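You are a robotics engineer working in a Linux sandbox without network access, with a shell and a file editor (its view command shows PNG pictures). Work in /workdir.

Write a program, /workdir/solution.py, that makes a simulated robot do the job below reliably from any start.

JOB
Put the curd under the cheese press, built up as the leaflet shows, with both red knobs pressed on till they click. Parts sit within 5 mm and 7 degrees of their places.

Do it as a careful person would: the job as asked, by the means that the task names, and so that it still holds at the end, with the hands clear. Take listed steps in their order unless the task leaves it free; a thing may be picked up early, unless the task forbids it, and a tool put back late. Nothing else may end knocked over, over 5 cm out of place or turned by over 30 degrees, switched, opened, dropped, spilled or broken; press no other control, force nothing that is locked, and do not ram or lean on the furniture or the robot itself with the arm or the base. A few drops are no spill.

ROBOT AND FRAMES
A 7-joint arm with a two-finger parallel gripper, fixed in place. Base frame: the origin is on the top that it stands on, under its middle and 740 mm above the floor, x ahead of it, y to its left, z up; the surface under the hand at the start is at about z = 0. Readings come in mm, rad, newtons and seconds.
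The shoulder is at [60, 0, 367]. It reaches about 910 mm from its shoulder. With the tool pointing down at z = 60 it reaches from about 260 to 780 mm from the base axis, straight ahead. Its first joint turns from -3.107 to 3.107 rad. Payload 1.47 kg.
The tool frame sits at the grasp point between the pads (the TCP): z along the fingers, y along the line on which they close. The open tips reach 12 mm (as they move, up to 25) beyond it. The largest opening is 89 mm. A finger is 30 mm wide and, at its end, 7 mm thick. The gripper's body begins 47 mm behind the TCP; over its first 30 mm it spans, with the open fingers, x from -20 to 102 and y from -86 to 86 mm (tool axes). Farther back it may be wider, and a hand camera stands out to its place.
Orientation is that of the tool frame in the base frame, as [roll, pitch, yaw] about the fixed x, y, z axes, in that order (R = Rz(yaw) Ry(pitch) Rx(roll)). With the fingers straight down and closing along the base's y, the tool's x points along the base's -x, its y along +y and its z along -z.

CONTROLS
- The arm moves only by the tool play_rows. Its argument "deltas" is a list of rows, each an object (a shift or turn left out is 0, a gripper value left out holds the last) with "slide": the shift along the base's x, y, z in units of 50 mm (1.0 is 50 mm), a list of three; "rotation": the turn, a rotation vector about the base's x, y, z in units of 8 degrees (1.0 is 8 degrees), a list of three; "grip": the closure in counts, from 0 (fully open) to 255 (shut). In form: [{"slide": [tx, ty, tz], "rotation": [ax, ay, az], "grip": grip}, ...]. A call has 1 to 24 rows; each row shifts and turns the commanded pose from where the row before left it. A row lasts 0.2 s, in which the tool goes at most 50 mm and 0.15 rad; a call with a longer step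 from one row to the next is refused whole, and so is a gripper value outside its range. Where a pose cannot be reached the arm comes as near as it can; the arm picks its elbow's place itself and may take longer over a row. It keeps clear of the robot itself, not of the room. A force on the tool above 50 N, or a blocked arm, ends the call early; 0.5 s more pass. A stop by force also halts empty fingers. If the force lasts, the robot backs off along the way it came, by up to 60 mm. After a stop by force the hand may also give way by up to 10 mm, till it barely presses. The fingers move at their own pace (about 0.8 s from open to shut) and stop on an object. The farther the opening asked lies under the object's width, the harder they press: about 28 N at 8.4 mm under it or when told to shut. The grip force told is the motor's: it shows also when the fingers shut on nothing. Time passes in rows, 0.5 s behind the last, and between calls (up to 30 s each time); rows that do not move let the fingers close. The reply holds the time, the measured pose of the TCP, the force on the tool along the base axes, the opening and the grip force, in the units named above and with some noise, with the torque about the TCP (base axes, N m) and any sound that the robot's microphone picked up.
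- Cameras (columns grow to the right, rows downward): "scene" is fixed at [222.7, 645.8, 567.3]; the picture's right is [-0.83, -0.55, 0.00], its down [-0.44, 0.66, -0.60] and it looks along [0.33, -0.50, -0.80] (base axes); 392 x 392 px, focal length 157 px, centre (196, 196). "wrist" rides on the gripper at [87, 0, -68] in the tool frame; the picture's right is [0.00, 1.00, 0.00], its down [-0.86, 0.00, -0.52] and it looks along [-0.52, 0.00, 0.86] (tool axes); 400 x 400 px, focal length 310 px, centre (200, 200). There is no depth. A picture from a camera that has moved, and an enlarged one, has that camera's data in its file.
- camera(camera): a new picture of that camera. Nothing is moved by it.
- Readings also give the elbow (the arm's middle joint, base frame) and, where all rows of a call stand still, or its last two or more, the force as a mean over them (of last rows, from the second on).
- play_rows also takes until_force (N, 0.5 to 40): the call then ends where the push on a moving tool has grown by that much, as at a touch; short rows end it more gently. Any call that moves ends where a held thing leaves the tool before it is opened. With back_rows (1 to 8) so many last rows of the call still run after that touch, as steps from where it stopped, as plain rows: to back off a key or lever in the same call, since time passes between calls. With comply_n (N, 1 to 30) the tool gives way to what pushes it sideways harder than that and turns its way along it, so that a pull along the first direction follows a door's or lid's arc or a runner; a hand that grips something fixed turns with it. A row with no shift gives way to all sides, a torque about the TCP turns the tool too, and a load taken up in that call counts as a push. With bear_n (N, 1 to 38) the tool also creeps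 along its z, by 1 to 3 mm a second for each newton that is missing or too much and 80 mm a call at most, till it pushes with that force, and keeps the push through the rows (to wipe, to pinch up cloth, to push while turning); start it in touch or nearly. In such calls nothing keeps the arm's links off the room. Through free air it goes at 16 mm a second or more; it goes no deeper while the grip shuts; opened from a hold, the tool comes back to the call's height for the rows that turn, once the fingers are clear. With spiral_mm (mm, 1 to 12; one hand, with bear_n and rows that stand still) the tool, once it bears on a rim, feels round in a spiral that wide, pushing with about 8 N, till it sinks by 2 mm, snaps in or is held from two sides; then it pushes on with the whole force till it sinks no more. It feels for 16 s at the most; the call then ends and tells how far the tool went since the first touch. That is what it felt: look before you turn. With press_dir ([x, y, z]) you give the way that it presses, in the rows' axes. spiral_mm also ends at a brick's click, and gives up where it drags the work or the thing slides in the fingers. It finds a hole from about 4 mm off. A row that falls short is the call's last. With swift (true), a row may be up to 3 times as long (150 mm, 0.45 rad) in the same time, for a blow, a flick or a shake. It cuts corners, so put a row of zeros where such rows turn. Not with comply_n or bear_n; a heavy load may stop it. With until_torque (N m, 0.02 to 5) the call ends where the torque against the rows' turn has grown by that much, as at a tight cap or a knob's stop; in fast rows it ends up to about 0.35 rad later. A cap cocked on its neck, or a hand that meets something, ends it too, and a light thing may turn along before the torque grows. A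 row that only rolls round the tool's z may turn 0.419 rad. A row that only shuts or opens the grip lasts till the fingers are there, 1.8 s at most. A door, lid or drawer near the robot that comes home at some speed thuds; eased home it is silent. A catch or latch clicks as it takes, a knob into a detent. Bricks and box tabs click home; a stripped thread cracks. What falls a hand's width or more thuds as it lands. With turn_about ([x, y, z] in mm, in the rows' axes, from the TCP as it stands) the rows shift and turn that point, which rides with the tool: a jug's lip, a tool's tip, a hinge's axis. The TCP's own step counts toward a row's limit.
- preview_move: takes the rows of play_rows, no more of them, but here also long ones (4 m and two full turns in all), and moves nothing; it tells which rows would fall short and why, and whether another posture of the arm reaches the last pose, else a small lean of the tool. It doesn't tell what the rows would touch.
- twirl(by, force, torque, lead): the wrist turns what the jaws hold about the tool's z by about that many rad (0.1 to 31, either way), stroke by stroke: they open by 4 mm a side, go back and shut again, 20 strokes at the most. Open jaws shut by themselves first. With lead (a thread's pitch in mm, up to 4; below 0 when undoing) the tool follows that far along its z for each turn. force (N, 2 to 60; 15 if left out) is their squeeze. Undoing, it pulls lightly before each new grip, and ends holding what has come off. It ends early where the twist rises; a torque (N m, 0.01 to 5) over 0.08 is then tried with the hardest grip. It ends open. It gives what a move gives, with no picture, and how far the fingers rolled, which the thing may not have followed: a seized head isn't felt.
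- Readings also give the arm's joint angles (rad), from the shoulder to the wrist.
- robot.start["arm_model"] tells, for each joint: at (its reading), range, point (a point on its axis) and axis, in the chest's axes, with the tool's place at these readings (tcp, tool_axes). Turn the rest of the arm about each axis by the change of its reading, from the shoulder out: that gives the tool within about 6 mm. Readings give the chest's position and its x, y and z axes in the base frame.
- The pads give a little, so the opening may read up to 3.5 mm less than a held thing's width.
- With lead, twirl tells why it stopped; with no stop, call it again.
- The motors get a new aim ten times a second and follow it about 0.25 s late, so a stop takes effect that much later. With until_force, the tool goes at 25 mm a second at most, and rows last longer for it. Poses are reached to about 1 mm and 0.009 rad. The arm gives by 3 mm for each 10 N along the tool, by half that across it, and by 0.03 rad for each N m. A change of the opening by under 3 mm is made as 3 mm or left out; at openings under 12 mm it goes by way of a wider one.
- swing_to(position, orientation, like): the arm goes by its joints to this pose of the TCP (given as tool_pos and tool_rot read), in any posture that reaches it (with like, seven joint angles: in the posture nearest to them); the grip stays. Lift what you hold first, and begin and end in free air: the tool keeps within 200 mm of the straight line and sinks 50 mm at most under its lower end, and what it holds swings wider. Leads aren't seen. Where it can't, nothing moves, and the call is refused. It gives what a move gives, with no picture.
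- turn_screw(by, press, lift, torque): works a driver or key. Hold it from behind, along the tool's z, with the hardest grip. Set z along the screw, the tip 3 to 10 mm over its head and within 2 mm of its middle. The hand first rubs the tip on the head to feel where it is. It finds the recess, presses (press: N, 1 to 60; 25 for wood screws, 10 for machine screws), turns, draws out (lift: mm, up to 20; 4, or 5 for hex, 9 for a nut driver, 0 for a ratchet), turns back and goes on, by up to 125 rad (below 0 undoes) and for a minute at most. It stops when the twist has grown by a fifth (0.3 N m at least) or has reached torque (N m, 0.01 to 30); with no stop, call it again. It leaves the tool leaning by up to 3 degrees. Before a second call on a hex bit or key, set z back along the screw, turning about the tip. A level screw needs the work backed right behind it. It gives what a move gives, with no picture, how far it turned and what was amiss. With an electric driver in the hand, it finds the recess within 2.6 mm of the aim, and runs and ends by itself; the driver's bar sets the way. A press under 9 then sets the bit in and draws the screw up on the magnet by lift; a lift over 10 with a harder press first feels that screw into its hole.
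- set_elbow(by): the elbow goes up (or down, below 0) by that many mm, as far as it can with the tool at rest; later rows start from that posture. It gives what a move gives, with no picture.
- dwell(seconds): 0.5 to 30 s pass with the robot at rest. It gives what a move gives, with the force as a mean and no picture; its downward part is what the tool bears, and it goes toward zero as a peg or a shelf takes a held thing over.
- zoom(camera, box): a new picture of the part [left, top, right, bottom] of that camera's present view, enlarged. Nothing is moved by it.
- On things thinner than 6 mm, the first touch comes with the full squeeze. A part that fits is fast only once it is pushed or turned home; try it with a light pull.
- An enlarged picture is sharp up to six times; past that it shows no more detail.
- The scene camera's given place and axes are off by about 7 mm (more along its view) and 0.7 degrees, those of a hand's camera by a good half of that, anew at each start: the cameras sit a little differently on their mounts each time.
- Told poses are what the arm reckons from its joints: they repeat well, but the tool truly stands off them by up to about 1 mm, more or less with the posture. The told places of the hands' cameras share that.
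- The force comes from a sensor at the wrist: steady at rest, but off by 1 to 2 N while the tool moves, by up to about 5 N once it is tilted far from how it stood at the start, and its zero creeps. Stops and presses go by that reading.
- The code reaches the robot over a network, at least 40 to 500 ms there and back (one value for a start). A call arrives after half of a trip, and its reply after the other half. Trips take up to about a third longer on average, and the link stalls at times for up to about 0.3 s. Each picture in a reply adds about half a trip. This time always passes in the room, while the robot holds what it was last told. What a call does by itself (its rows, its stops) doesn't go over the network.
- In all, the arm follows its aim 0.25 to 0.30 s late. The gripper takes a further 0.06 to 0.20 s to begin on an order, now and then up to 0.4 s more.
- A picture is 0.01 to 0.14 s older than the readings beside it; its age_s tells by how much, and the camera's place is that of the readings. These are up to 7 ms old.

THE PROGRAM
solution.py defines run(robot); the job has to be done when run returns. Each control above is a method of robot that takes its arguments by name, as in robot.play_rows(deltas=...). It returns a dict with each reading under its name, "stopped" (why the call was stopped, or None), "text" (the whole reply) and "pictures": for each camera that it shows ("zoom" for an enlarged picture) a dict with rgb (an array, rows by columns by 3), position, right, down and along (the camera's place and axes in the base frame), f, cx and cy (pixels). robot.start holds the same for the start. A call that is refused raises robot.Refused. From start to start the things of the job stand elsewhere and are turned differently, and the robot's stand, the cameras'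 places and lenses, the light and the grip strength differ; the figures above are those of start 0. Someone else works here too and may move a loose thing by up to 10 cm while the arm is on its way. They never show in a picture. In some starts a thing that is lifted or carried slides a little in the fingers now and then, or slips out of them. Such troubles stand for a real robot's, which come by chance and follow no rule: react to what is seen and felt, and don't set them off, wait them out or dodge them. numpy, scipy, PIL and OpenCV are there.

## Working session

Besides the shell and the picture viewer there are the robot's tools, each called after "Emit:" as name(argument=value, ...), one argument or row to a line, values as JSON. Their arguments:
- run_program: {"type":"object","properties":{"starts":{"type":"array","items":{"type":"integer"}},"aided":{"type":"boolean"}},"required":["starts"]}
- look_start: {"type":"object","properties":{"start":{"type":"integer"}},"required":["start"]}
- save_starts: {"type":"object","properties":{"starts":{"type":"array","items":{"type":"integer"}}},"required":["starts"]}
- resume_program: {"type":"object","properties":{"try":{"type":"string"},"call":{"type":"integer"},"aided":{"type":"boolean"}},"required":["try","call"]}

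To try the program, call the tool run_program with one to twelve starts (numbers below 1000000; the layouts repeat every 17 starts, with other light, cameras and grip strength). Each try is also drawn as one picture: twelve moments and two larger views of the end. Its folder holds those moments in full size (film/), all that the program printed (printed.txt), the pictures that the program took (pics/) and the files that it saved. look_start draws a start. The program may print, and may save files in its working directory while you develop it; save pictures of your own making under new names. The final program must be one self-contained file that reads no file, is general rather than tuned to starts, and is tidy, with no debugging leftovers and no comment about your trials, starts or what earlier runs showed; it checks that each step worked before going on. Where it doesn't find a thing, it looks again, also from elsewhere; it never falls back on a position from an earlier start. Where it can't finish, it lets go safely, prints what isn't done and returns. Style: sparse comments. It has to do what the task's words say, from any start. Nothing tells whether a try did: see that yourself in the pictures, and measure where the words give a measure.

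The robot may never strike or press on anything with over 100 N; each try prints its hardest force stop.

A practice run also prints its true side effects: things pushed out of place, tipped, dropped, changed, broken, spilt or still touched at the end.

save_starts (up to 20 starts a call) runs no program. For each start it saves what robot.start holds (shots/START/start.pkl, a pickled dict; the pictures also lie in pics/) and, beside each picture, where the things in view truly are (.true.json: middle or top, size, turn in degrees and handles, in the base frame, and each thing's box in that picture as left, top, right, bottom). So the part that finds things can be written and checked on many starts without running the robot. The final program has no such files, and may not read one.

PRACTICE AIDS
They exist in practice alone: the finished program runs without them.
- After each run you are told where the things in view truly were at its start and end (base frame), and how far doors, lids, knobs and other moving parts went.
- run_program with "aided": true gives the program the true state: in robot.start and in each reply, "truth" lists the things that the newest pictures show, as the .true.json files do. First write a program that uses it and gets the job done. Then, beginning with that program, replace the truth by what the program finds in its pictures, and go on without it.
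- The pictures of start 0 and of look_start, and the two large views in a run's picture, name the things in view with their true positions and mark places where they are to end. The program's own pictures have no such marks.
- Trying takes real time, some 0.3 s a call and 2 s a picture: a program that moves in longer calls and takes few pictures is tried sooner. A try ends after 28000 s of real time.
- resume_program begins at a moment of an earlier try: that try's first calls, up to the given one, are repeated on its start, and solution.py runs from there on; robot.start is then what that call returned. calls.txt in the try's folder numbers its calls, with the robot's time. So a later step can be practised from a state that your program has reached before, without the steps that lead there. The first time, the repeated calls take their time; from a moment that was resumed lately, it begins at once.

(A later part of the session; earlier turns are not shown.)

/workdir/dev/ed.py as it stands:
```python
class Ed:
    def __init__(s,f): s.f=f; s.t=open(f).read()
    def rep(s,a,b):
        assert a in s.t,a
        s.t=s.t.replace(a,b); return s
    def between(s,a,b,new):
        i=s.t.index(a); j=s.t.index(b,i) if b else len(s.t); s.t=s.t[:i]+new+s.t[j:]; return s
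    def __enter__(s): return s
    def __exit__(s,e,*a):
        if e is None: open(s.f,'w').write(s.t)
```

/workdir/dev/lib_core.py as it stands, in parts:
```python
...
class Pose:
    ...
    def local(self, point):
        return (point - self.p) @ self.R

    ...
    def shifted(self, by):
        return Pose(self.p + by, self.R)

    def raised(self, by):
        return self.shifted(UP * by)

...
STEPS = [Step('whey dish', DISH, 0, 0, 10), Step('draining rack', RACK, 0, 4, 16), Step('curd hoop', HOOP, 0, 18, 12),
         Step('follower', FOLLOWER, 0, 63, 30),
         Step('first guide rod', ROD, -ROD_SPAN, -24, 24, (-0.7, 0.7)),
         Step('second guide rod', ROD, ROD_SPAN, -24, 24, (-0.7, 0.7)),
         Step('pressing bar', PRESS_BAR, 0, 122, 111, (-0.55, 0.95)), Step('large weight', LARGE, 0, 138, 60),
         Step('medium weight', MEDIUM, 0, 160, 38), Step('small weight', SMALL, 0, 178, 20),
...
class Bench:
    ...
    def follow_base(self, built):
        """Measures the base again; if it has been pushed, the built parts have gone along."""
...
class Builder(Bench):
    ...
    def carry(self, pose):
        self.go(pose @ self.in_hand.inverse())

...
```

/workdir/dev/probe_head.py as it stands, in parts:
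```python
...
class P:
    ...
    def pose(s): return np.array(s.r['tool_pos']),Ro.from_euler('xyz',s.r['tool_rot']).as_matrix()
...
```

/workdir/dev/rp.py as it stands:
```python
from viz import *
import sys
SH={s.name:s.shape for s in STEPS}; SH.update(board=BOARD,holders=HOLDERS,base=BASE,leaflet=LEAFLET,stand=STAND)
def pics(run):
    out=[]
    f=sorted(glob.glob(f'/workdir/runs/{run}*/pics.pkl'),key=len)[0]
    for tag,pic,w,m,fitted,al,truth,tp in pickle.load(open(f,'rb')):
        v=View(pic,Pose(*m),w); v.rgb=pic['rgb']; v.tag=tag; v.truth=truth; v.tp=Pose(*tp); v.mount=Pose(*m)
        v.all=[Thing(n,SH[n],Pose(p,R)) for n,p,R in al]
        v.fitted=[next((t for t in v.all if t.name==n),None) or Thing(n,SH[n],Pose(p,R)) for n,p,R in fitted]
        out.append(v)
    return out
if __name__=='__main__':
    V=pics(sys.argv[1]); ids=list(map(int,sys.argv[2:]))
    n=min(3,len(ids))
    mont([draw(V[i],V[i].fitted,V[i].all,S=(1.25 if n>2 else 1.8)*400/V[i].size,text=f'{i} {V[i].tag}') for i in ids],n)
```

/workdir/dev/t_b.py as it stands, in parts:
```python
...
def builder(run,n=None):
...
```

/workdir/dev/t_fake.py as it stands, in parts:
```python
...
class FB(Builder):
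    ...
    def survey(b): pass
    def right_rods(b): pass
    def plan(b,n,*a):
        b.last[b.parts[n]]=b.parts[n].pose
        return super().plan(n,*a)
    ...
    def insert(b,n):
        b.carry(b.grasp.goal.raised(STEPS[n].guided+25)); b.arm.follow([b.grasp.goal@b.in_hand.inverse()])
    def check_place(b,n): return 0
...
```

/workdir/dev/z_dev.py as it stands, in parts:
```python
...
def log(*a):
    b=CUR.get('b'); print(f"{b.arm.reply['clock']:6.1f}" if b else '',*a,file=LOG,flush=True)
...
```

```bash
cd /workdir/dev; python - <<'E'
from ed import Ed
with Ed('t_fake.py') as e:
    e.rep("b.carry(b.grasp.goal.raised(STEPS[n].guided+25));","b.notes+=[f'c{b.grasp.cost:.0f}']*(n in(4,5,6)); b.carry(b.grasp.goal.raised(STEPS[n].clear).shifted(-16*b.base.pose.R[:,1]*(n in (4,5))));")
    e.rep("    def right_rods(b): pass\n","    def right_rods(b): pass\n    def follow_base(b,x): pass\n")
E
(timeout 570 python t_fake.py 0 0 1 2 3 4 5 6 7 8 > /tmp/f0.txt 2>&1 &  timeout 570 python t_fake.py 0 9 10 11 12 13 14 15 16 > /tmp/f1.txt 2>&1; wait); cat /tmp/f0.txt /tmp/f1.txt
```

```text
0 0 ok c3 c3 c12 58s
1 0 ok c3 c3 c9 42s
2 0 ok c3 c4 c5 27s
3 0 ok c4 c3 c5 s12 s12 53s
4 0 ok c4 c3 c7 38s
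5 0 ok s7 s12 c3 c3 c12 42s
6 0 ok s7 c3 c3 c10 s12 s12 45s
7 0 ok c3 c3 c5 s7 50s
8 0 ok c3 c3 c15 s12 37s
9 0 ok c4 c3 c5 26s
10 0 ok c3 c4 c4 s12 36s
11 0 ok c3 c3 c3 s12 s12 49s
12 0 ok c4 c3 s11 c6 s12 65s
13 0 ok c4 c3 c12 s12 s12 41s
14 0 ok s11 c3 c3 c8 s12 52s
15 0 ok c4 c3 c5 s11 s11 s12 59s
16 0 ok c5 c3 c4 60s
```

Emit:
run_program(
  starts=[126,134,160,161,162,163],
  aided=true,
)

```text
start 126: the program ran to its end; ended at 974 s after 658 calls; force stops 0; side effects: none; picture: runs/031_start126/film.png
truly, at the start (base frame, mm): cheese press base middle [365.0, -338.0, 42.0], turned 2.0 degrees; guide rod middle [158.0, -281.0, 143.0], turned 2.0 degrees; guide rod middle [568.0, -265.0, 143.0], turned 2.0 degrees; whey dish middle [30.0, -232.0, 20.0], turned 109.0 degrees; draining rack middle [32.0, -412.0, 27.0], turned -39.0 degrees; curd hoop middle [174.0, -425.0, 52.0], turned 2.0 degrees; press follower middle [274.0, -522.0, 44.0], turned -92.0 degrees; pressing bar middle [702.0, -365.0, 62.0], turned 92.0 degrees; large iron weight middle [776.0, -414.0, 20.0], turned -176.0 degrees; medium iron weight middle [530.0, -444.0, 23.0], turned 2.0 degrees; small iron weight middle [445.0, -447.0, 22.0], turned 2.0 degrees; top tie bar middle [523.0, -522.0, 31.0], turned 2.0 degrees; rod end knob middle [554.0, -315.0, 24.0], turned 77.0 degrees; rod end knob middle [593.0, -382.0, 24.0], turned -155.0 degrees; cheese press leaflet middle [480.0, -82.0, 133.0], turned -8.0 degrees; dairy board middle [368.0, -398.0, 17.0], turned 2.0 degrees
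truly, at the end (base frame, mm): cheese press base middle [366.0, -338.0, 42.0], turned 2.0 degrees; guide rod middle [270.0, -342.0, 164.0], turned 15.0 degrees; guide rod middle [461.0, -334.0, 164.0], turned 20.0 degrees; whey dish middle [366.0, -338.0, 69.0], turned -174.0 degrees; draining rack middle [366.0, -339.0, 76.0], turned 2.0 degrees; curd hoop middle [364.0, -338.0, 114.0], turned 30.0 degrees; press follower middle [365.0, -338.0, 151.0], turned -72.0 degrees; pressing bar middle [366.0, -339.0, 219.0], turned 2.0 degrees; large iron weight middle [365.0, -339.0, 208.0], turned -104.0 degrees; medium iron weight middle [366.0, -338.0, 228.0], turned 58.0 degrees; small iron weight middle [366.0, -339.0, 245.0], turned 33.0 degrees; top tie bar middle [366.0, -338.0, 274.0], turned 2.0 degrees; rod end knob middle [461.0, -334.0, 291.0], turned 53.0 degrees; rod end knob middle [270.0, -342.0, 291.0], turned 87.0 degrees
done 13 ['0:it does not sit in its', '12:the fingers missed it']
off 0 1 2 1 1 1 1 1 0 1 1 1 1 clicks 2

start 134: the program ran to its end; ended at 1518 s after 1042 calls; force stops 0; side effects: press knob1 on the floor; picture: runs/031_start134/film.png
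truly, at the start (base frame, mm): cheese press base middle [350.0, -335.0, 42.0], turned 0.0 degrees; guide rod middle [145.0, -270.0, 143.0], turned 0.0 degrees; guide rod middle [555.0, -270.0, 143.0], turned 0.0 degrees; whey dish middle [11.0, -276.0, 24.0], turned 135.0 degrees; draining rack middle [-3.0, -530.0, 27.0], turned 149.0 degrees; curd hoop middle [305.0, -473.0, 52.0], turned 3.0 degrees; press follower middle [149.0, -545.0, 44.0], turned -175.0 degrees; pressing bar middle [685.0, -375.0, 62.0], turned 90.0 degrees; large iron weight middle [564.0, -454.0, 25.0], turned -48.0 degrees; medium iron weight middle [510.0, -317.0, 23.0], turned 178.0 degrees; small iron weight middle [601.0, -228.0, 18.0], turned -167.0 degrees; top tie bar middle [500.0, -525.0, 31.0], turned 0.0 degrees; rod end knob middle [784.0, -358.0, 10.0], turned 151.0 degrees; rod end knob middle [762.0, -304.0, 13.0], turned -79.0 degrees; cheese press leaflet middle [449.0, -84.0, 133.0], turned -3.0 degrees; dairy board middle [350.0, -395.0, 17.0], turned 0.0 degrees
truly, at the end (base frame, mm): cheese press base middle [350.0, -335.0, 42.0], turned 0.0 degrees; guide rod middle [255.0, -335.0, 164.0], turned 13.0 degrees; guide rod middle [445.0, -335.0, 164.0], turned -12.0 degrees; whey dish middle [351.0, -333.0, 69.0], turned -159.0 degrees; draining rack middle [351.0, -335.0, 76.0], turned -180.0 degrees; curd hoop middle [350.0, -336.0, 114.0], turned 16.0 degrees; press follower middle [350.0, -336.0, 151.0], turned -143.0 degrees; pressing bar middle [350.0, -336.0, 219.0], turned 180.0 degrees; large iron weight middle [351.0, -336.0, 208.0], turned -40.0 degrees; medium iron weight middle [350.0, -336.0, 228.0], turned 119.0 degrees; small iron weight middle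 [351.0, -336.0, 245.0], turned 150.0 degrees; top tie bar middle [349.0, -335.0, 274.0], turned 0.0 degrees; rod end knob middle [255.0, -335.0, 291.0], turned -23.0 degrees; cheese press leaflet middle [448.0, -79.0, 133.0], turned -2.0 degrees; dairy board middle [350.0, -395.0, 17.0], turned 0.0 degrees
FAILED at 12 SystemError('gave up seeking') ['9:stopped in row 6: the ', '11:stopped in row 6: the ', '11:stopped in row 4: the ', '12:stopped in row 6: the ', '12:it was not found', '12:it was not found']
off 2 1 1 1 1 1 1 1 1 1 1 1 clicks 1

start 160: the program ran to its end; ended at 889 s after 511 calls; force stops 0; side effects: none; picture: runs/031_start160/film.png
truly, at the start (base frame, mm): cheese press base middle [365.0, -338.0, 42.0], turned 2.0 degrees; guide rod middle [158.0, -281.0, 143.0], turned 2.0 degrees; guide rod middle [568.0, -265.0, 143.0], turned 2.0 degrees; whey dish middle [30.0, -232.0, 20.0], turned 109.0 degrees; draining rack middle [32.0, -412.0, 27.0], turned -39.0 degrees; curd hoop middle [174.0, -425.0, 52.0], turned 2.0 degrees; press follower middle [274.0, -522.0, 44.0], turned -92.0 degrees; pressing bar middle [702.0, -365.0, 62.0], turned 92.0 degrees; large iron weight middle [776.0, -414.0, 20.0], turned -176.0 degrees; medium iron weight middle [530.0, -444.0, 23.0], turned 2.0 degrees; small iron weight middle [445.0, -447.0, 22.0], turned 2.0 degrees; top tie bar middle [523.0, -522.0, 31.0], turned 2.0 degrees; rod end knob middle [554.0, -315.0, 24.0], turned 77.0 degrees; rod end knob middle [593.0, -382.0, 24.0], turned -155.0 degrees; cheese press leaflet middle [480.0, -82.0, 133.0], turned -8.0 degrees; dairy board middle [368.0, -398.0, 17.0], turned 2.0 degrees
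truly, at the end (base frame, mm): cheese press base middle [366.0, -338.0, 42.0], turned 2.0 degrees; guide rod middle [271.0, -341.0, 164.0], turned 15.0 degrees; guide rod middle [461.0, -334.0, 164.0], turned 20.0 degrees; whey dish middle [366.0, -337.0, 69.0], turned -177.0 degrees; draining rack middle [367.0, -338.0, 76.0], turned 2.0 degrees; curd hoop middle [365.0, -339.0, 114.0], turned 29.0 degrees; press follower middle [367.0, -339.0, 151.0], turned -72.0 degrees; pressing bar middle [366.0, -338.0, 219.0], turned 2.0 degrees; large iron weight middle [367.0, -339.0, 208.0], turned 75.0 degrees; medium iron weight middle [366.0, -339.0, 228.0], turned 57.0 degrees; small iron weight middle [367.0, -338.0, 245.0], turned 33.0 degrees; top tie bar middle [365.0, -338.0, 274.0], turned 2.0 degrees; rod end knob middle [461.0, -334.0, 291.0], turned 113.0 degrees; rod end knob middle [271.0, -341.0, 291.0], turned 62.0 degrees
done 13 None
off 1 1 1 1 1 1 0 1 1 1 1 1 1 clicks 2

start 161: the program ran to its end; ended at 1060 s after 633 calls; force stops 0; side effects: none; picture: runs/031_start161/film.png
truly, at the start (base frame, mm): cheese press base middle [448.0, 364.0, 42.0], turned 90.0 degrees; guide rod middle [382.0, 160.0, 143.0], turned 90.0 degrees; guide rod middle [385.0, 570.0, 143.0], turned 90.0 degrees; whey dish middle [466.0, 12.0, 24.0], turned 61.0 degrees; draining rack middle [629.0, -10.0, 27.0], turned -36.0 degrees; curd hoop middle [527.0, 169.0, 52.0], turned 90.0 degrees; press follower middle [645.0, 122.0, 44.0], turned 176.0 degrees; pressing bar middle [491.0, 699.0, 62.0], turned 180.0 degrees; large iron weight middle [550.0, 533.0, 25.0], turned -90.0 degrees; medium iron weight middle [463.0, 576.0,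 23.0], turned 79.0 degrees; small iron weight middle [561.0, 292.0, 22.0], turned -17.0 degrees; top tie bar middle [639.0, 513.0, 31.0], turned 90.0 degrees; rod end knob middle [283.0, 608.0, 13.0], turned 117.0 degrees; rod end knob middle [394.0, 642.0, 24.0], turned -41.0 degrees; dairy board middle [508.0, 364.0, 17.0], turned 90.0 degrees; cheese press leaflet middle [182.0, 385.0, 133.0], turned 82.0 degrees
truly, at the end (base frame, mm): cheese press base middle [448.0, 364.0, 42.0], turned 90.0 degrees; guide rod middle [449.0, 459.0, 164.0], turned 79.0 degrees; whey dish middle [450.0, 365.0, 69.0], turned 118.0 degrees; draining rack middle [450.0, 365.0, 76.0], turned 90.0 degrees; curd hoop middle [449.0, 365.0, 114.0], turned 113.0 degrees; press follower middle [450.0, 366.0, 151.0], turned -153.0 degrees; pressing bar middle [449.0, 365.0, 219.0], turned -91.0 degrees; large iron weight middle [449.0, 365.0, 208.0], turned -56.0 degrees; medium iron weight middle [448.0, 364.0, 228.0], turned -109.0 degrees; small iron weight middle [449.0, 365.0, 245.0], turned 10.0 degrees; top tie bar middle [449.0, 365.0, 274.0], turned 89.0 degrees; rod end knob middle [449.0, 459.0, 291.0], turned 32.0 degrees; rod end knob middle [447.0, 269.0, 291.0], turned -39.0 degrees
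done 13 ['7:the fingers missed it']
off 2 2 2 3 1 1 1 1 0 1 2 1 1 clicks 2

start 162: the program ran to its end; ended at 683 s after 457 calls; force stops 0; side effects: none; picture: runs/031_start162/film.png
truly, at the start (base frame, mm): cheese press base middle [349.0, 292.0, 42.0], turned 89.0 degrees; guide rod middle [281.0, 88.0, 143.0], turned 89.0 degrees; guide rod middle [287.0, 498.0, 143.0], turned 89.0 degrees; whey dish middle [270.0, -84.0, 24.0], turned -79.0 degrees; draining rack middle [470.0, -68.0, 27.0], turned 68.0 degrees; curd hoop middle [483.0, 80.0, 52.0], turned 2.0 degrees; press follower middle [540.0, 200.0, 44.0], turned 1.0 degrees; pressing bar middle [393.0, 626.0, 62.0], turned 179.0 degrees; large iron weight middle [464.0, 535.0, 25.0], turned 89.0 degrees; medium iron weight middle [463.0, 450.0, 23.0], turned 89.0 degrees; small iron weight middle [493.0, 337.0, 22.0], turned 87.0 degrees; top tie bar middle [541.0, 439.0, 31.0], turned 89.0 degrees; rod end knob middle [344.0, 469.0, 24.0], turned -89.0 degrees; rod end knob middle [392.0, 680.0, 24.0], turned 55.0 degrees; cheese press leaflet middle [94.0, 363.0, 133.0], turned 96.0 degrees
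truly, at the end (base frame, mm): cheese press base middle [349.0, 292.0, 42.0], turned 89.0 degrees; guide rod middle [350.0, 387.0, 164.0], turned 76.0 degrees; whey dish middle [349.0, 291.0, 69.0], turned -10.0 degrees; draining rack middle [349.0, 292.0, 76.0], turned 90.0 degrees; curd hoop middle [350.0, 292.0, 114.0], turned 36.0 degrees; press follower middle [350.0, 293.0, 151.0], turned 24.0 degrees; pressing bar middle [350.0, 292.0, 219.0], turned 89.0 degrees; large iron weight middle [350.0, 293.0, 208.0], turned 82.0 degrees; medium iron weight middle [350.0, 293.0, 228.0], turned 86.0 degrees; small iron weight middle [350.0, 293.0, 245.0], turned 110.0 degrees; top tie bar middle [349.0, 292.0, 274.0], turned 89.0 degrees; rod end knob middle [350.0, 387.0, 291.0], turned -139.0 degrees; rod end knob middle [348.0, 196.0, 291.0], turned 115.0 degrees
done 13 None
off 1 0 1 2 1 1 1 1 1 1 0 1 1 clicks 2

start 163: the program ran to its end; ended at 1092 s after 649 calls; force stops 0; side effects: none; picture: runs/031_start163/film.png
truly, at the start (base frame, mm): cheese press base middle [350.0, -369.0, 42.0], turned 88.0 degrees; guide rod middle [278.0, -572.0, 143.0], turned 88.0 degrees; guide rod middle [292.0, -162.0, 143.0], turned 88.0 degrees; whey dish middle [327.0, -745.0, 24.0], turned 44.0 degrees; draining rack middle [552.0, -600.0, 27.0], turned -1.0 degrees; curd hoop middle [382.0, -579.0, 52.0], turned 80.0 degrees; press follower middle [534.0, -403.0, 44.0], turned -42.0 degrees; pressing bar middle [401.0, -35.0, 62.0], turned 178.0 degrees; large iron weight middle [470.0, -128.0, 25.0], turned 88.0 degrees; medium iron weight middle [479.0, -265.0, 23.0], turned -157.0 degrees; small iron weight middle [557.0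, -63.0, 22.0], turned 8.0 degrees; top tie bar middle [545.0, -225.0, 31.0], turned 88.0 degrees; rod end knob middle [471.0, 41.0, 13.0], turned 179.0 degrees; rod end knob middle [410.0, -107.0, 24.0], turned -153.0 degrees
truly, at the end (base frame, mm): cheese press base middle [350.0, -369.0, 42.0], turned 88.0 degrees; guide rod middle [347.0, -464.0, 164.0], turned 100.0 degrees; guide rod middle [353.0, -274.0, 164.0], turned 80.0 degrees; whey dish middle [352.0, -370.0, 69.0], turned -74.0 degrees; draining rack middle [352.0, -370.0, 76.0], turned -92.0 degrees; curd hoop middle [352.0, -368.0, 114.0], turned 44.0 degrees; press follower middle [353.0, -368.0, 151.0], turned -54.0 degrees; pressing bar middle [351.0, -370.0, 219.0], turned 88.0 degrees; large iron weight middle [351.0, -370.0, 208.0], turned 53.0 degrees; medium iron weight middle [351.0, -371.0, 228.0], turned 169.0 degrees; small iron weight middle [351.0, -370.0, 245.0], turned -37.0 degrees; top tie bar middle [350.0, -368.0, 274.0], turned 88.0 degrees; rod end knob middle [353.0, -274.0, 291.0], turned -43.0 degrees; rod end knob middle [347.0, -464.0, 291.0], turned 166.0 degrees
done 13 None
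off 2 2 2 3 1 1 1 1 2 1 1 1 1 clicks 2
```

```bash
cd /workdir; sed -n '/PICK small/,$p' runs/031_start134/log.txt | grep -v "steer\|standing" | cut -c1-190 | head -75
```

```text
 476.3 PICK small weight #293
 486.5   confirm True pic46 like 0.79 err[ 0.8  0.9 -1.6] tilt 40.9/41
 492.8   confirm True pic47 like 0.79 err[ 0.4  0.8 -1.3] tilt 40.9/41
 503.3   picked #308 direct=True cost 16 pitch -30 tight True width 36.9 force [ 0.1  0.7 -1.5]
 505.1    # 310 play_rows stopped in row 6: the held thing left the tool {'heard': 'thud'} F [0.0, 0.6, -0.4] w 19.5
 506.8   travel stopped in row 6: the held thi aside 16 #310
 506.8   TROUBLE #310 stopped in row 6: the held thing left the tool; the commanded pose is now the measured one ['insert', 'carry', 'go', 'check']
 506.8   SEEK small weight
 533.1   confirm True pic48 like 0.75 err[ 0.6  0.1 -0.5] tilt 90.1/90
 533.1   found small weight [ 587.6 -198.9   18.5]
 564.0 PICK small weight #359
 577.3   confirm True pic53 like 0.75 err[ 0.2  0.7 -0.5] tilt 90.0/90
 586.6   picked #370 direct=False cost 29 pitch -120 tight True width 37.5 force [-0.1  0.1 -1.2]
 612.7   held True pic54 like 0.82 err[ 0.   0.4 -0.7] tilt 179.7/180 d [ 0.1  0.  -0.3] [-0.   0.3 -0. ] guides
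 613.6    # 392 play_rows stopped in row 13: touch  F [-0.2, 1.0, -0.3] w 37.5
 619.7   set aside at [-349. -179.   30.] 180
 619.7 PICK small weight #394
 635.2   confirm True pic55 like 0.77 err[ 0.6  0.1 -0.6] tilt 179.7/180
 645.6   picked #411 direct=True cost 9 pitch 0 tight False width 37.2 force [ 0.   0.3 -1.5]
 654.3   held True pic56 like 0.67 err[ 0.6  0.3 -0.6] tilt 0.4/180 like 0.67 err[ 0.6  0.4 -0.6] tilt 0.1/0 d [ 0.1 -0.1 -0.4] [ 0.1 -0.2 -0. ] guides [ 0.1 -0.2 -0. ]
 655.6   held True pic57 like 0.67 err[ 0.4 -0.1 -0.4] tilt 0.2/180 like 0.67 err[ 0.7  0.1 -0.6] tilt 0.1/0 d [ 0.   0.2 -0.2] [0.1 0.2 0. ] guides [ 0.  -0.3 -0. ]
 659.0    # 424 play_rows stopped in row 17: touch  F [-0.1, 1.0, 0.4] w 37.2
 663.0   inserted [ 0.8 -0.4 -0.3] [-0.1  1.   0.4]
 665.8   offset 1.2 pic58 like 0.75 err[ 0.2  0.5 -0.6] tilt 0.2/180 off [ 1.1 -0.4 -0.3]
 665.8 PICK tie bar #427
 671.7   confirm True pic59 like 0.85 err[ 0.4 -0.  -0.5] tilt 0.0/0
 680.5   picked #438 direct=True cost 7 pitch 7 tight False width 27.9 force [ 0.   0.4 -1. ]
 690.9   held True pic60 like 0.72 err[ 0.2 -0.3 -2.3] tilt 1.2/0 like 0.00 err[ 0.2 -0.  -0.8] tilt 0.0/0 like 0.00 err[ 0.2 -0.2 -0.7] tilt 0.0/0 d [-0.4 -0.2  0.6] [-0.1  1.2  0.1] guides
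 693.0   held True pic61 like 0.74 err[ 0.6 -0.3 -2.2] tilt 0.1/1 like 0.00 err[ 0.2 -0.  -0.8] tilt 0.0/0 like 0.00 err[ 0.2 -0.2 -0.7] tilt 0.0/0 d [ 0.2  0.2 -0. ] [0.1 0.1 0.1] guides [0
 696.4    # 452 play_rows stopped in row 19: touch  F [0.4, 0.6, 0.2] w 27.9
 700.9   inserted [ 0.5 -0.2 -0.6] [0.4 0.6 0.2]
 704.5   offset 0.5 pic62 like 0.73 err[ 0.9  0.2 -1.1] tilt 0.1/0 off [-0.2  0.3 -0.4]
 704.5 PICK first knob #455
 714.7   confirm True pic63 like 0.80 err[ 0.3  0.1 -0.5] tilt 180.0/180
 745.2   confirm True pic64 like 0.79 err[ 0.2 -0.1 -0.2] tilt 180.0/180
 757.1   picked #490 direct=False cost 28 pitch 150 tight True width 25.1 force [ 0.4  0.6 -0.6]
 786.3    # 507 play_rows stopped in row 6: the held thing left the tool {'heard': 'thud'} F [0.4, 0.7, -1.0] w 0.0
 788.2   travel stopped in row 6: the held thi aside 40 #507
 788.2   TROUBLE #507 stopped in row 6: the held thing left the tool; the commanded pose is now the measured one ['set_aside', 'carry', 'go', 'check']
 788.2   SEEK first knob
 826.2   confirm True pic65 like 0.80 err[-0.  -0.5 -0.5] tilt 0.0/0
 826.2   found first knob [   5.  -510.5   23.5]
 850.5 PICK first knob #561
 861.7   confirm True pic70 like 0.78 err[ 0.2 -0.5 -0.7] tilt 0.0/0
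 866.5   confirm True pic71 like 0.79 err[ 0.2 -0.3 -0.8] tilt 0.0/0
 875.6   picked #575 direct=True cost 10 pitch 0 tight False width 25.1 force [ 0.1  0.4 -0.6]
 878.3    # 578 play_rows stopped in row 4: the held thing left the tool {'heard': 'thud'} F [0.3, 0.2, -0.5] w 0.0
 879.7   travel stopped in row 4: the held thi aside 20 #578
 879.7   TROUBLE #578 stopped in row 4: the held thing left the tool; the commanded pose is now the measured one ['insert', 'carry', 'go', 'check']
 879.7   SEEK first knob
 912.4   confirm True pic72 like 0.82 err[-0.4  0.4 -0.8] tilt 0.0/0
 912.4   found first knob [  25.6 -506.6   23.2]
 981.3 PICK first knob #653
 990.4   confirm True pic77 like 0.81 err[-0.3  0.4 -0.8] tilt 0.0/0
 995.0   confirm True pic78 like 0.77 err[-0.3  0.8 -1. ] tilt 0.0/0
1003.2   picked #664 direct=True cost 11 pitch -15 tight False width 25.7 force [-0.3  0.3 -0.7]
1012.3   held True pic79 like 0.71 err[ 0.5  0.7 -0.9] tilt 0.3/0 like 0.61 err[ 0.1 -0.  -0.8] tilt 0.0/0 d [-0.4  0.1 -0.5] [ 0.1 -0.2 -0. ] guides [-0.1  0.  -0. ]
1013.6   held True pic80 like 0.71 err[ 1.   1.1 -0.8] tilt 0.3/0 like 0.51 err[ 0.1 -0.1 -0.8] tilt 0.0/0 d [0.1 0.1 0. ] [ 0.1  0.  -0. ] guides [-0.  -0.1 -0. ]
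1015.5    # 675 play_rows stopped in row 15: touch  F [-0.5, 0.3, 0.4] w 25.7
1019.1   inserted [ 0.9 -0.5  1.9] [-0.5  0.3  0.4]
1022.1   offset 2.0 pic81 like 0.76 err[0.4 0.3 0.1] tilt 0.1/0 off [ 0.3 -0.7  1.9]
1038.4    # 696 play_rows  {'heard': 'snap'} F [0.0, 0.5, 26.4] w 0.0
1044.4   pressed 1 #698
1044.4   offset 1.9 pic82 like 0.78 err[-0.1 -1.1  0.8] tilt 0.1/0 off [-0.2 -1.1  1.5]
1044.4 PICK second knob #699
1058.0   confirm True pic83 like 0.64 err[-0.2  0.3 -1.5] tilt 89.8/90
1066.7   confirm True pic84 like 0.69 err[-0.4  0.1 -1.5] tilt 90.2/90
1077.5   picked #720 direct=False cost 31 pitch 98 tight True width 26.0 force [ 0.1 -0.1 -0.5]
1088.6    # 728 play_rows stopped in row 6: the held thing left the tool {'heard': 'thud'} F [0.0, -0.3, 0.0] w 0.0
1090.5   travel stopped in row 6: the held thi aside 71 #728
1090.5   TROUBLE #728 stopped in row 6: the held thing left the tool; the commanded pose is now the measured one ['set_aside', 'carry', 'go', 'check']
1090.5   SEEK second knob
1090.5    # 729 play_rows  {'heard': 'thud'} F [-0.1, -0.5, 0.0] w 88.7
1174.1   confirm False pic85 like 0.14 err[  71.3   49.2 -219.5] tilt 84.4/0
1205.2   confirm False pic86 like 0.11 err[  71.3   49.2 -219.5] tilt 84.4/0
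```

```bash
cd /workdir; sed -n '720,731p' runs/031_start134/calls.txt | cut -c1-260; cd dev; python - <<'E'
from t_b import *
import os
for d in sorted(glob.glob('/workdir/runs/*/log.txt')):
    L=open(d).read().split('\n'); run=d.split('/')[3]
    for i,l in enumerate(L):
        if 'TROUBLE' in l and 'left the tool' in l:
            n=int(l.split('#')[1].split()[0]); nm=[x for x in L[i:i+4] if 'SEEK' in x]
            if not nm: continue
            nm=nm[0].split('SEEK ')[1]; pk=[x for x in L[:i] if 'picked' in x]
            try: b=builder(run,n)
            except Exception: continue
            p=[p for p in b.parts if p.name==nm][0]
            f=[x for x in L[i:] if 'found '+nm in x or 'not found' in x][:1]
            q=None
            if f and '[' in f[0] and 'not found' not in f[0]: q=b.board.pose.local(np.array(f[0].split('[')[1].strip(']').split(),float)).round()
            print(run,nm[:12],'dt',pk and round(float(l.split()[0])-float(pk[-1].split()[0]),1),pk and pk[-1].split('tight ')[1][:1],b.board.pose.local(p.middle).round(),'->',q)
E
```

```text
720 1077.5 s play_rows
721 1080.2 s play_rows
722 1081.1 s set_elbow
723 1083.7 s play_rows
724 1084.6 s set_elbow
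725 1086.6 s play_rows
726 1087.7 s set_elbow
727 1088.6 s set_elbow
728 1090.5 s play_rows
729 1092.3 s play_rows
730 1093.6 s play_rows
731 1094.5 s set_elbowTraceback (most recent call last):
  File "<stdin>", line 16, in <module>
IndexError: list index out of range
```

```bash
cd /workdir/dev; cat > t_slips.py <<'E'
from t_b import *
import os
for d in sorted(glob.glob('/workdir/runs/*/log.txt')):
    L=open(d).read().split('\n'); run=d.split('/')[3]
    if len(sys.argv)>1 and run<sys.argv[1]: continue
    for i,l in enumerate(L):
      try:
        if 'TROUBLE' in l and 'left the tool' in l:
            n=int(l.split('#')[1].split()[0]); nm=[x for x in L[i:i+4] if 'SEEK' in x]
            nm=nm[0].split('SEEK ')[1]; pk=[x for x in L[:i] if 'picked' in x or 'PICK' in x]
            b=builder(run,n)
            p=[p for p in b.parts if p.name==nm][0]
            f=[x for x in L[i:] if 'found '+nm in x or 'not found' in x][:1]
            q=None
            if f and '[' in f[0] and 'not found' not in f[0]: q=b.board.pose.local(np.array(f[0].split('[')[1].strip(']').split(),float)).round()
            print(run,nm[:12],'dt','lift' if 'PICK' in pk[-1] else round(float(l.split()[0])-float(pk[-1].split()[0]),1),b.board.pose.local(p.middle).round(),'->',q)
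      except Exception as e: pass
E
python t_slips.py; ls -d ../runs/*/ | wc -l
```

```text
015_start3 draining rac dt lift [-356. -161.   59.] -> [-356. -162.   29.]
015_start4 draining rac dt 2.8 [-298. -176.  171.] -> [-326. -178.   29.]
019_start25 tie bar dt 1.7 [ 150. -190.  134.] -> [ 148. -189.   32.]
020_start35 first knob dt 4.1 [174.   1. 330.] -> None
023_start51 draining rac dt 5.4 [-230. -134.  117.] -> [-231. -134.   27.]
023_start56 curd hoop dt 5.3 [-122.  -61.  151.] -> [-2. -7. 76.]
023_start56 second guide dt 4.8 [204.  64. 212.] -> [205.  65. 143.]
023_start56 medium weigh dt 11.8 [ -0.   0. 331.] -> None
023_start60 whey dish dt 7.8 [-242.  -22.  167.] -> [-248.  -34.   24.]
023_start60 follower dt 5.7 [ -84. -186.  207.] -> [ -93. -192.   44.]
023_start60 pressing bar dt 7.9 [237. -46. 335.] -> [228. -30.  65.]
023_start60 small weight dt 7.6 [ 27. -69. 289.] -> [ 59. -99.  22.]
023_start60 second knob dt 10.9 [337. -38. 306.] -> [340. -38.  23.]
023_start61 whey dish dt 12.8 [-84.   6. 326.] -> [-106.    6.   71.]
023_start61 follower dt 4.3 [ -27. -185.   98.] -> [ -27. -185.   45.]
023_start61 pressing bar dt 4.2 [336. -40. 238.] -> [336. -40.  63.]
023_start61 small weight dt 7.3 [ 200. -162.  291.] -> [141. -10.  22.]
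023_start61 second knob dt 12.4 [ 96.   0. 329.] -> [ 96.   1. 293.]
023_start67 draining rac dt 5.2 [-337.  -77.  152.] -> [-336.  -78.   27.]
023_start67 curd hoop dt 2.2 [-185.  -60.  152.] -> [-188.  -60.   52.]
023_start67 first guide  dt 5.4 [-201.   60.  212.] -> [351. -32.  23.]
025_start68 first guide  dt 8.8 [-151.   21.  290.] -> None
025_start70 first guide  dt 8.8 [-199.   61.  291.] -> [-305.  159.   21.]
025_start75 first guide  dt 9.2 [-194.   42.  288.] -> [-293.  145.   70.]
025_start75 second guide dt 9.4 [108.  -5. 291.] -> [  2.   0. 140.]
025_start78 first guide  dt 12.3 [-162.   36.  293.] -> None
026_start68 first guide  dt 9.0 [-174.   35.  291.] -> [-187.   52.  143.]
026_start68 second guide dt 9.5 [ 91.  10. 293.] -> [-35. -54.  66.]
026_start70 first guide  dt 8.5 [-199.   61.  291.] -> [-315.  158.   19.]
026_start70 second guide dt 9.2 [ 86. -11. 290.] -> [-28. -54.  68.]
026_start73 first guide  dt 9.5 [-88. -13. 292.] -> [48. 17. 67.]
026_start73 second guide dt 11.0 [130.  27. 293.] -> [138.  23. 144.]
026_start81 first guide  dt 9.4 [-101.   -2.  290.] -> [ -98. -118.   19.]
027_start77 second knob dt 1.9 [389. -37. 191.] -> None
027_start90 small weight dt 1.4 [  97. -134.  128.] -> [  98. -135.   21.]
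030_start126 whey dish dt 2.7 [-335.   43.  130.] -> [-332.   88.   24.]
030_start126 whey dish dt lift [-332.   87.   54.] -> [-333.   84.   24.]
030_start126 draining rac dt 1.5 [-335.  -60.  102.] -> [-335.  -60.   26.]
030_start126 pressing bar dt 1.9 [333. -39. 192.] -> [325. -23.  51.]
030_start132 large weight dt 2.6 [207. -14. 194.] -> [211. -18.  25.]
030_start134 curd hoop dt lift [ -45. -139.   83.] -> [ -48. -138.   52.]
030_start134 medium weigh dt lift [160.  18.  54.] -> [160.  19.  24.]
030_start134 medium weigh dt lift [160.  19.  54.] -> [161.  19.  23.]
030_start134 small weight dt 4.4 [251. 108. 320.] -> [299. 174.  19.]
031_start134 small weight dt 3.5 [250. 108. 327.] -> [238. 136.  19.]
031_start134 first knob dt 31.1 [-185. -172.  331.] -> [-345. -175.   24.]
031_start134 first knob dt 4.1 [-345. -174.  298.] -> [-325. -171.   23.]
031_start134 second knob dt 13.0 [  66. -178.  259.] -> None
103
```

```bash
cd /workdir; for s in 126 161; do sed -n '/PICK first guide/,/PICK second guide/p' runs/031_start$s/log.txt | grep -v steer | cut -c1-150 | head -12; done; sed -n 2,22p runs/031_start126/log.txt | grep -v steer| cut -c1-170; grep -c "tool went since" runs/031_*/log.txt
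```

```text
 284.1 PICK first guide rod #191
 300.8   confirm True pic24 like 0.77 err[-0.4  0.6 -0.6] tilt 0.1/0
 309.4   picked #201 direct=True cost 3 pitch -15 tight False width 15.6 force [-0.4  1.  -1.2]
 314.8    # 206 play_rows stopped in row 21: touch  F [-0.4, 1.6, 0.4] w 15.6
 320.8   held True pic26 like 0.74 err[-0.5  0.9  0.2] tilt 0.4/0 like 0.81 err[-1.1  0.6 -1.1] tilt 0.0/0 d [-0.5  0.2 -0.2] [-0.1  0.2  0. ] guides 
 322.3   held True pic28 like 0.75 err[-1.2  0.3 -0.7] tilt 0.1/0 like 0.82 err[-1.1  0.6 -1.1] tilt 0.0/0 d [-0.2 -0.4  0.1] [-0.   0.1  0. ] guides 
 325.0    # 216 play_rows stopped in row 17: touch  F [-0.1, 0.8, 0.3] w 15.6
 329.1   inserted [-0.2 -0.3  0.3] [-0.1  0.8  0.3]
 332.1   offset 0.4 pic30 like 0.77 err[-0.3  1.2 -1. ] tilt 0.2/0 off [-0.3  0.3 -0. ]
 332.1 PICK second guide rod #220
 286.8 PICK first guide rod #168
 300.9   confirm True pic18 like 0.72 err[-0.5 -0.1  0.3] tilt 0.0/0
 310.3   picked #177 direct=True cost 3 pitch -7 tight False width 16.1 force [ 0.  -0.7 -1.3]
 315.4    # 181 play_rows stopped in row 23: touch  F [0.0, -0.2, 0.7] w 16.1
 322.1   held True pic20 like 0.61 err[-0.1  0.1  0.3] tilt 0.3/0 like 0.82 err[0.3 0.8 0.6] tilt 0.0/0 d [-0.5 -0.2 -0.4] [ 0.3  0.3 -0. ] guides [ 0
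 324.8   held True pic22 like 0.56 err[-0.5 -0.3  0.5] tilt 0.1/0 like 0.79 err[0.5 0.8 0.5] tilt 0.0/0 d [0.1 0.4 0.7] [-0.2 -0.   0. ] guides [ 0.2 
 330.0    # 192 play_rows stopped in row 18: touch  F [0.4, 0.0, 0.3] w 16.1
 334.5   inserted [ 1.5  0.8 -0.2] [0.4 0.  0.3]
 337.9   offset 0.4 pic24 like 0.69 err[0.5 0.8 0.5] tilt 0.2/0 off [-0.   0.3 -0. ]
 337.9 PICK second guide rod #196
 115.8   confirm True pic1 like 0.79 err[ 0.3  0.4 -1.4] tilt 18.5/19
 115.8 survey mount [-0.4  1.8  7.5] [] [('whey dish', [-331.0, 118.0, 21.0], 12), ('large weight', [408.0, -92.0, 19.0], 19), ('first knob', [226.0, -53.0, 24.0], 0), ('
 115.8 PICK whey dish #70
 132.7   confirm True pic2 like 0.66 err[-1.1  0.5  1.1] tilt 11.0/11
 135.8   confirm True pic3 like 0.72 err[-0.7  0.7  1.2] tilt 10.9/11
 144.9   picked #89 direct=True cost 15 pitch -22 tight False width 4.4 force [-0.2  0.3 -1. ]
 156.8   held True pic4 like 0.54 err[-1.3  2.7 -1.6] tilt 2.5/3 like 0.68 err[-0.1  0.8 -1.2] tilt 0.0/0 d [-1.3 -0.1  2.2] [-0.4  2.5  0.2] guides [-0.3 -0.1  0. ]
 158.3   held True pic5 like 0.63 err[-1.9  2.9 -2. ] tilt 0.4/1 like 0.69 err[-0.3  0.7 -1.1] tilt 0.0/0 d [-0.  0. -0.] [-0.2  0.2  0.1] guides [-0.1 -0.1  0.1]
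 160.1    # 102 play_rows stopped in row 13: touch  F [-1.0, 2.4, 0.5] w 4.4
 163.2   inserted [-0.8 -0.2  0.1] [-1.   2.4  0.5]
 166.2   offset 2.7 pic6 like 0.66 err[ 0.2  0.1 -0.5] tilt 0.4/0 off [ 0.4 -2.7  0.1]
 166.2   TROUBLE #105 it does not sit in its place ['<module>', 'run', 'build', 'fit_part']
 166.2 PICK whey dish #105
 171.2   confirm True pic7 like 0.66 err[ 0.7 -0.1 -0.6] tilt 0.4/0
 179.6   picked #113 direct=True cost 8 pitch 0 tight False width 4.0 force [-0.3  0.  -0.5]
 180.5   held True pic8 like 0.64 err[-0.3  0.7  0.1] tilt 0.5/0 like 0.84 err[-0.9  0.7 -1.1] tilt 0.0/0 d [ 0.  -0.1 -0. ] [-0.1 -0.5  0. ] guides [0.3 0.  0. ]
 181.8   held True pic9 like 0.64 err[-0.7  0.6  0.4] tilt 0.1/1 like 0.84 err[-1.1  0.6 -1.1] tilt 0.0/0 d [-0.  -0.1 -0.1] [-0. -0. -0.] guides [-0.2 -0.2  0. ]
runs/031_start126/log.txt:0
runs/031_start134/log.txt:0
runs/031_start160/log.txt:0
runs/031_start161/log.txt:0
runs/031_start162/log.txt:0
runs/031_start163/log.txt:0
```

```bash
cd /workdir/dev; awk 'length>120 {print FILENAME": "$0}' [a-h]_*.py
```

```text
a_geo.py:         near, far = np.maximum(np.maximum(np.minimum(t0, t1), 0), near), np.minimum(np.minimum(np.maximum(t0, t1), 1), far)
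b_kit.py: PRESS_BAR = bar_shape(236, 48, 16, 8.75, WOOD, [Tube(5, 16, 74.5), Tube(3, 74, 76)], [(5, 74.5), (3, 76)], [(5, 16, 74)])
c_arm.py:         options = from_arm_coordinates(arm_coordinates(poses[-1]) + signs * (10, 10 / radius(pose.p), 18, 0.06, 0.05, 0))
c_arm.py:             rows = [{'slide': ((b.p - a.p) / 50).tolist(), 'rotation': (np.degrees(turn_between(a.R, b.R)) / 8).tolist()}
d_vis.py:         places = offsets[1:-1] + np.where(peaks, 0.5 * stride * (after - before) / (2 * here - before - after + 1e-9), 0)
e_find.py:     """For each point of a line: in how many views it is on a streak of bright bare metal, and in how many it is seen."""
e_find.py:         hits, seen = hits + (shown & streak & (np.abs(red[5] - 0.03) < 0.11) & (np.abs(blue[5] + 0.1) < 0.15)), seen + shown
e_find.py:                 agreement = field[..., 0] * (n[..., 0] ** 2 - n[..., 1] ** 2) + 2 * field[..., 1] * n[..., 0] * n[..., 1]
e_find.py:         rivals = [fit(rod.moved_to(rod.pose @ move), views, others, spread, PERCHED) for move in moves for spread in (1.5, 4)]
e_find.py:         rod = max(rivals, key=lambda t: match(t, views, others) + match(Thing('tip', ROD_TIP, t.pose), views, others) / 2)
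f_plan.py:         for hold in family(UP * length / 2, 2 * shape.width, bites, pitches=all_round, asides=(0, -4, 4, -8, 8, -11, 11)):
f_plan.py: HOLDS = {shape: holds(shape) for shape in (DISH, RACK, HOOP, FOLLOWER, ROD, PRESS_BAR, TIE_BAR, LARGE, MEDIUM, SMALL, KNOB)}
f_plan.py:             extra = [h.cost + 2 * tight + 3 * sum(h.width == s.width and abs(h.pitch - s.pitch) < 0.2 for s in self.shunned)
g_bench.py:             picture = self.robot.zoom(camera='wrist', box=[left, top, left + 2 * half, top + 2 * half])['pictures']['zoom']
g_bench.py:             rivals = [fit(start, views, others, spread, PERCHED, rounds=16) for start in (part, found) for spread in (4, 10)]
h_job.py:             grasp = part in self.moved and better_place(part, picks, spots, True) or better_place(part, picks, spots, False)
h_job.py:             if clearance(*stack([seated.raised(2), seated.raised(step.guided + height)]), spheres, self.things()).min() < -1.5:
h_job.py:         views = sum((self.close_ups(rod) for yaw in (-0.9, 0.9) if self.face(upright.at(UP * 200), 240, yaw, 0.0, rod)), [])
h_job.py:         print(f'Stopped: {trouble}. Not done:', ', '.join(step.name for step in STEPS[builder.done:]) or 'the last check')
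```

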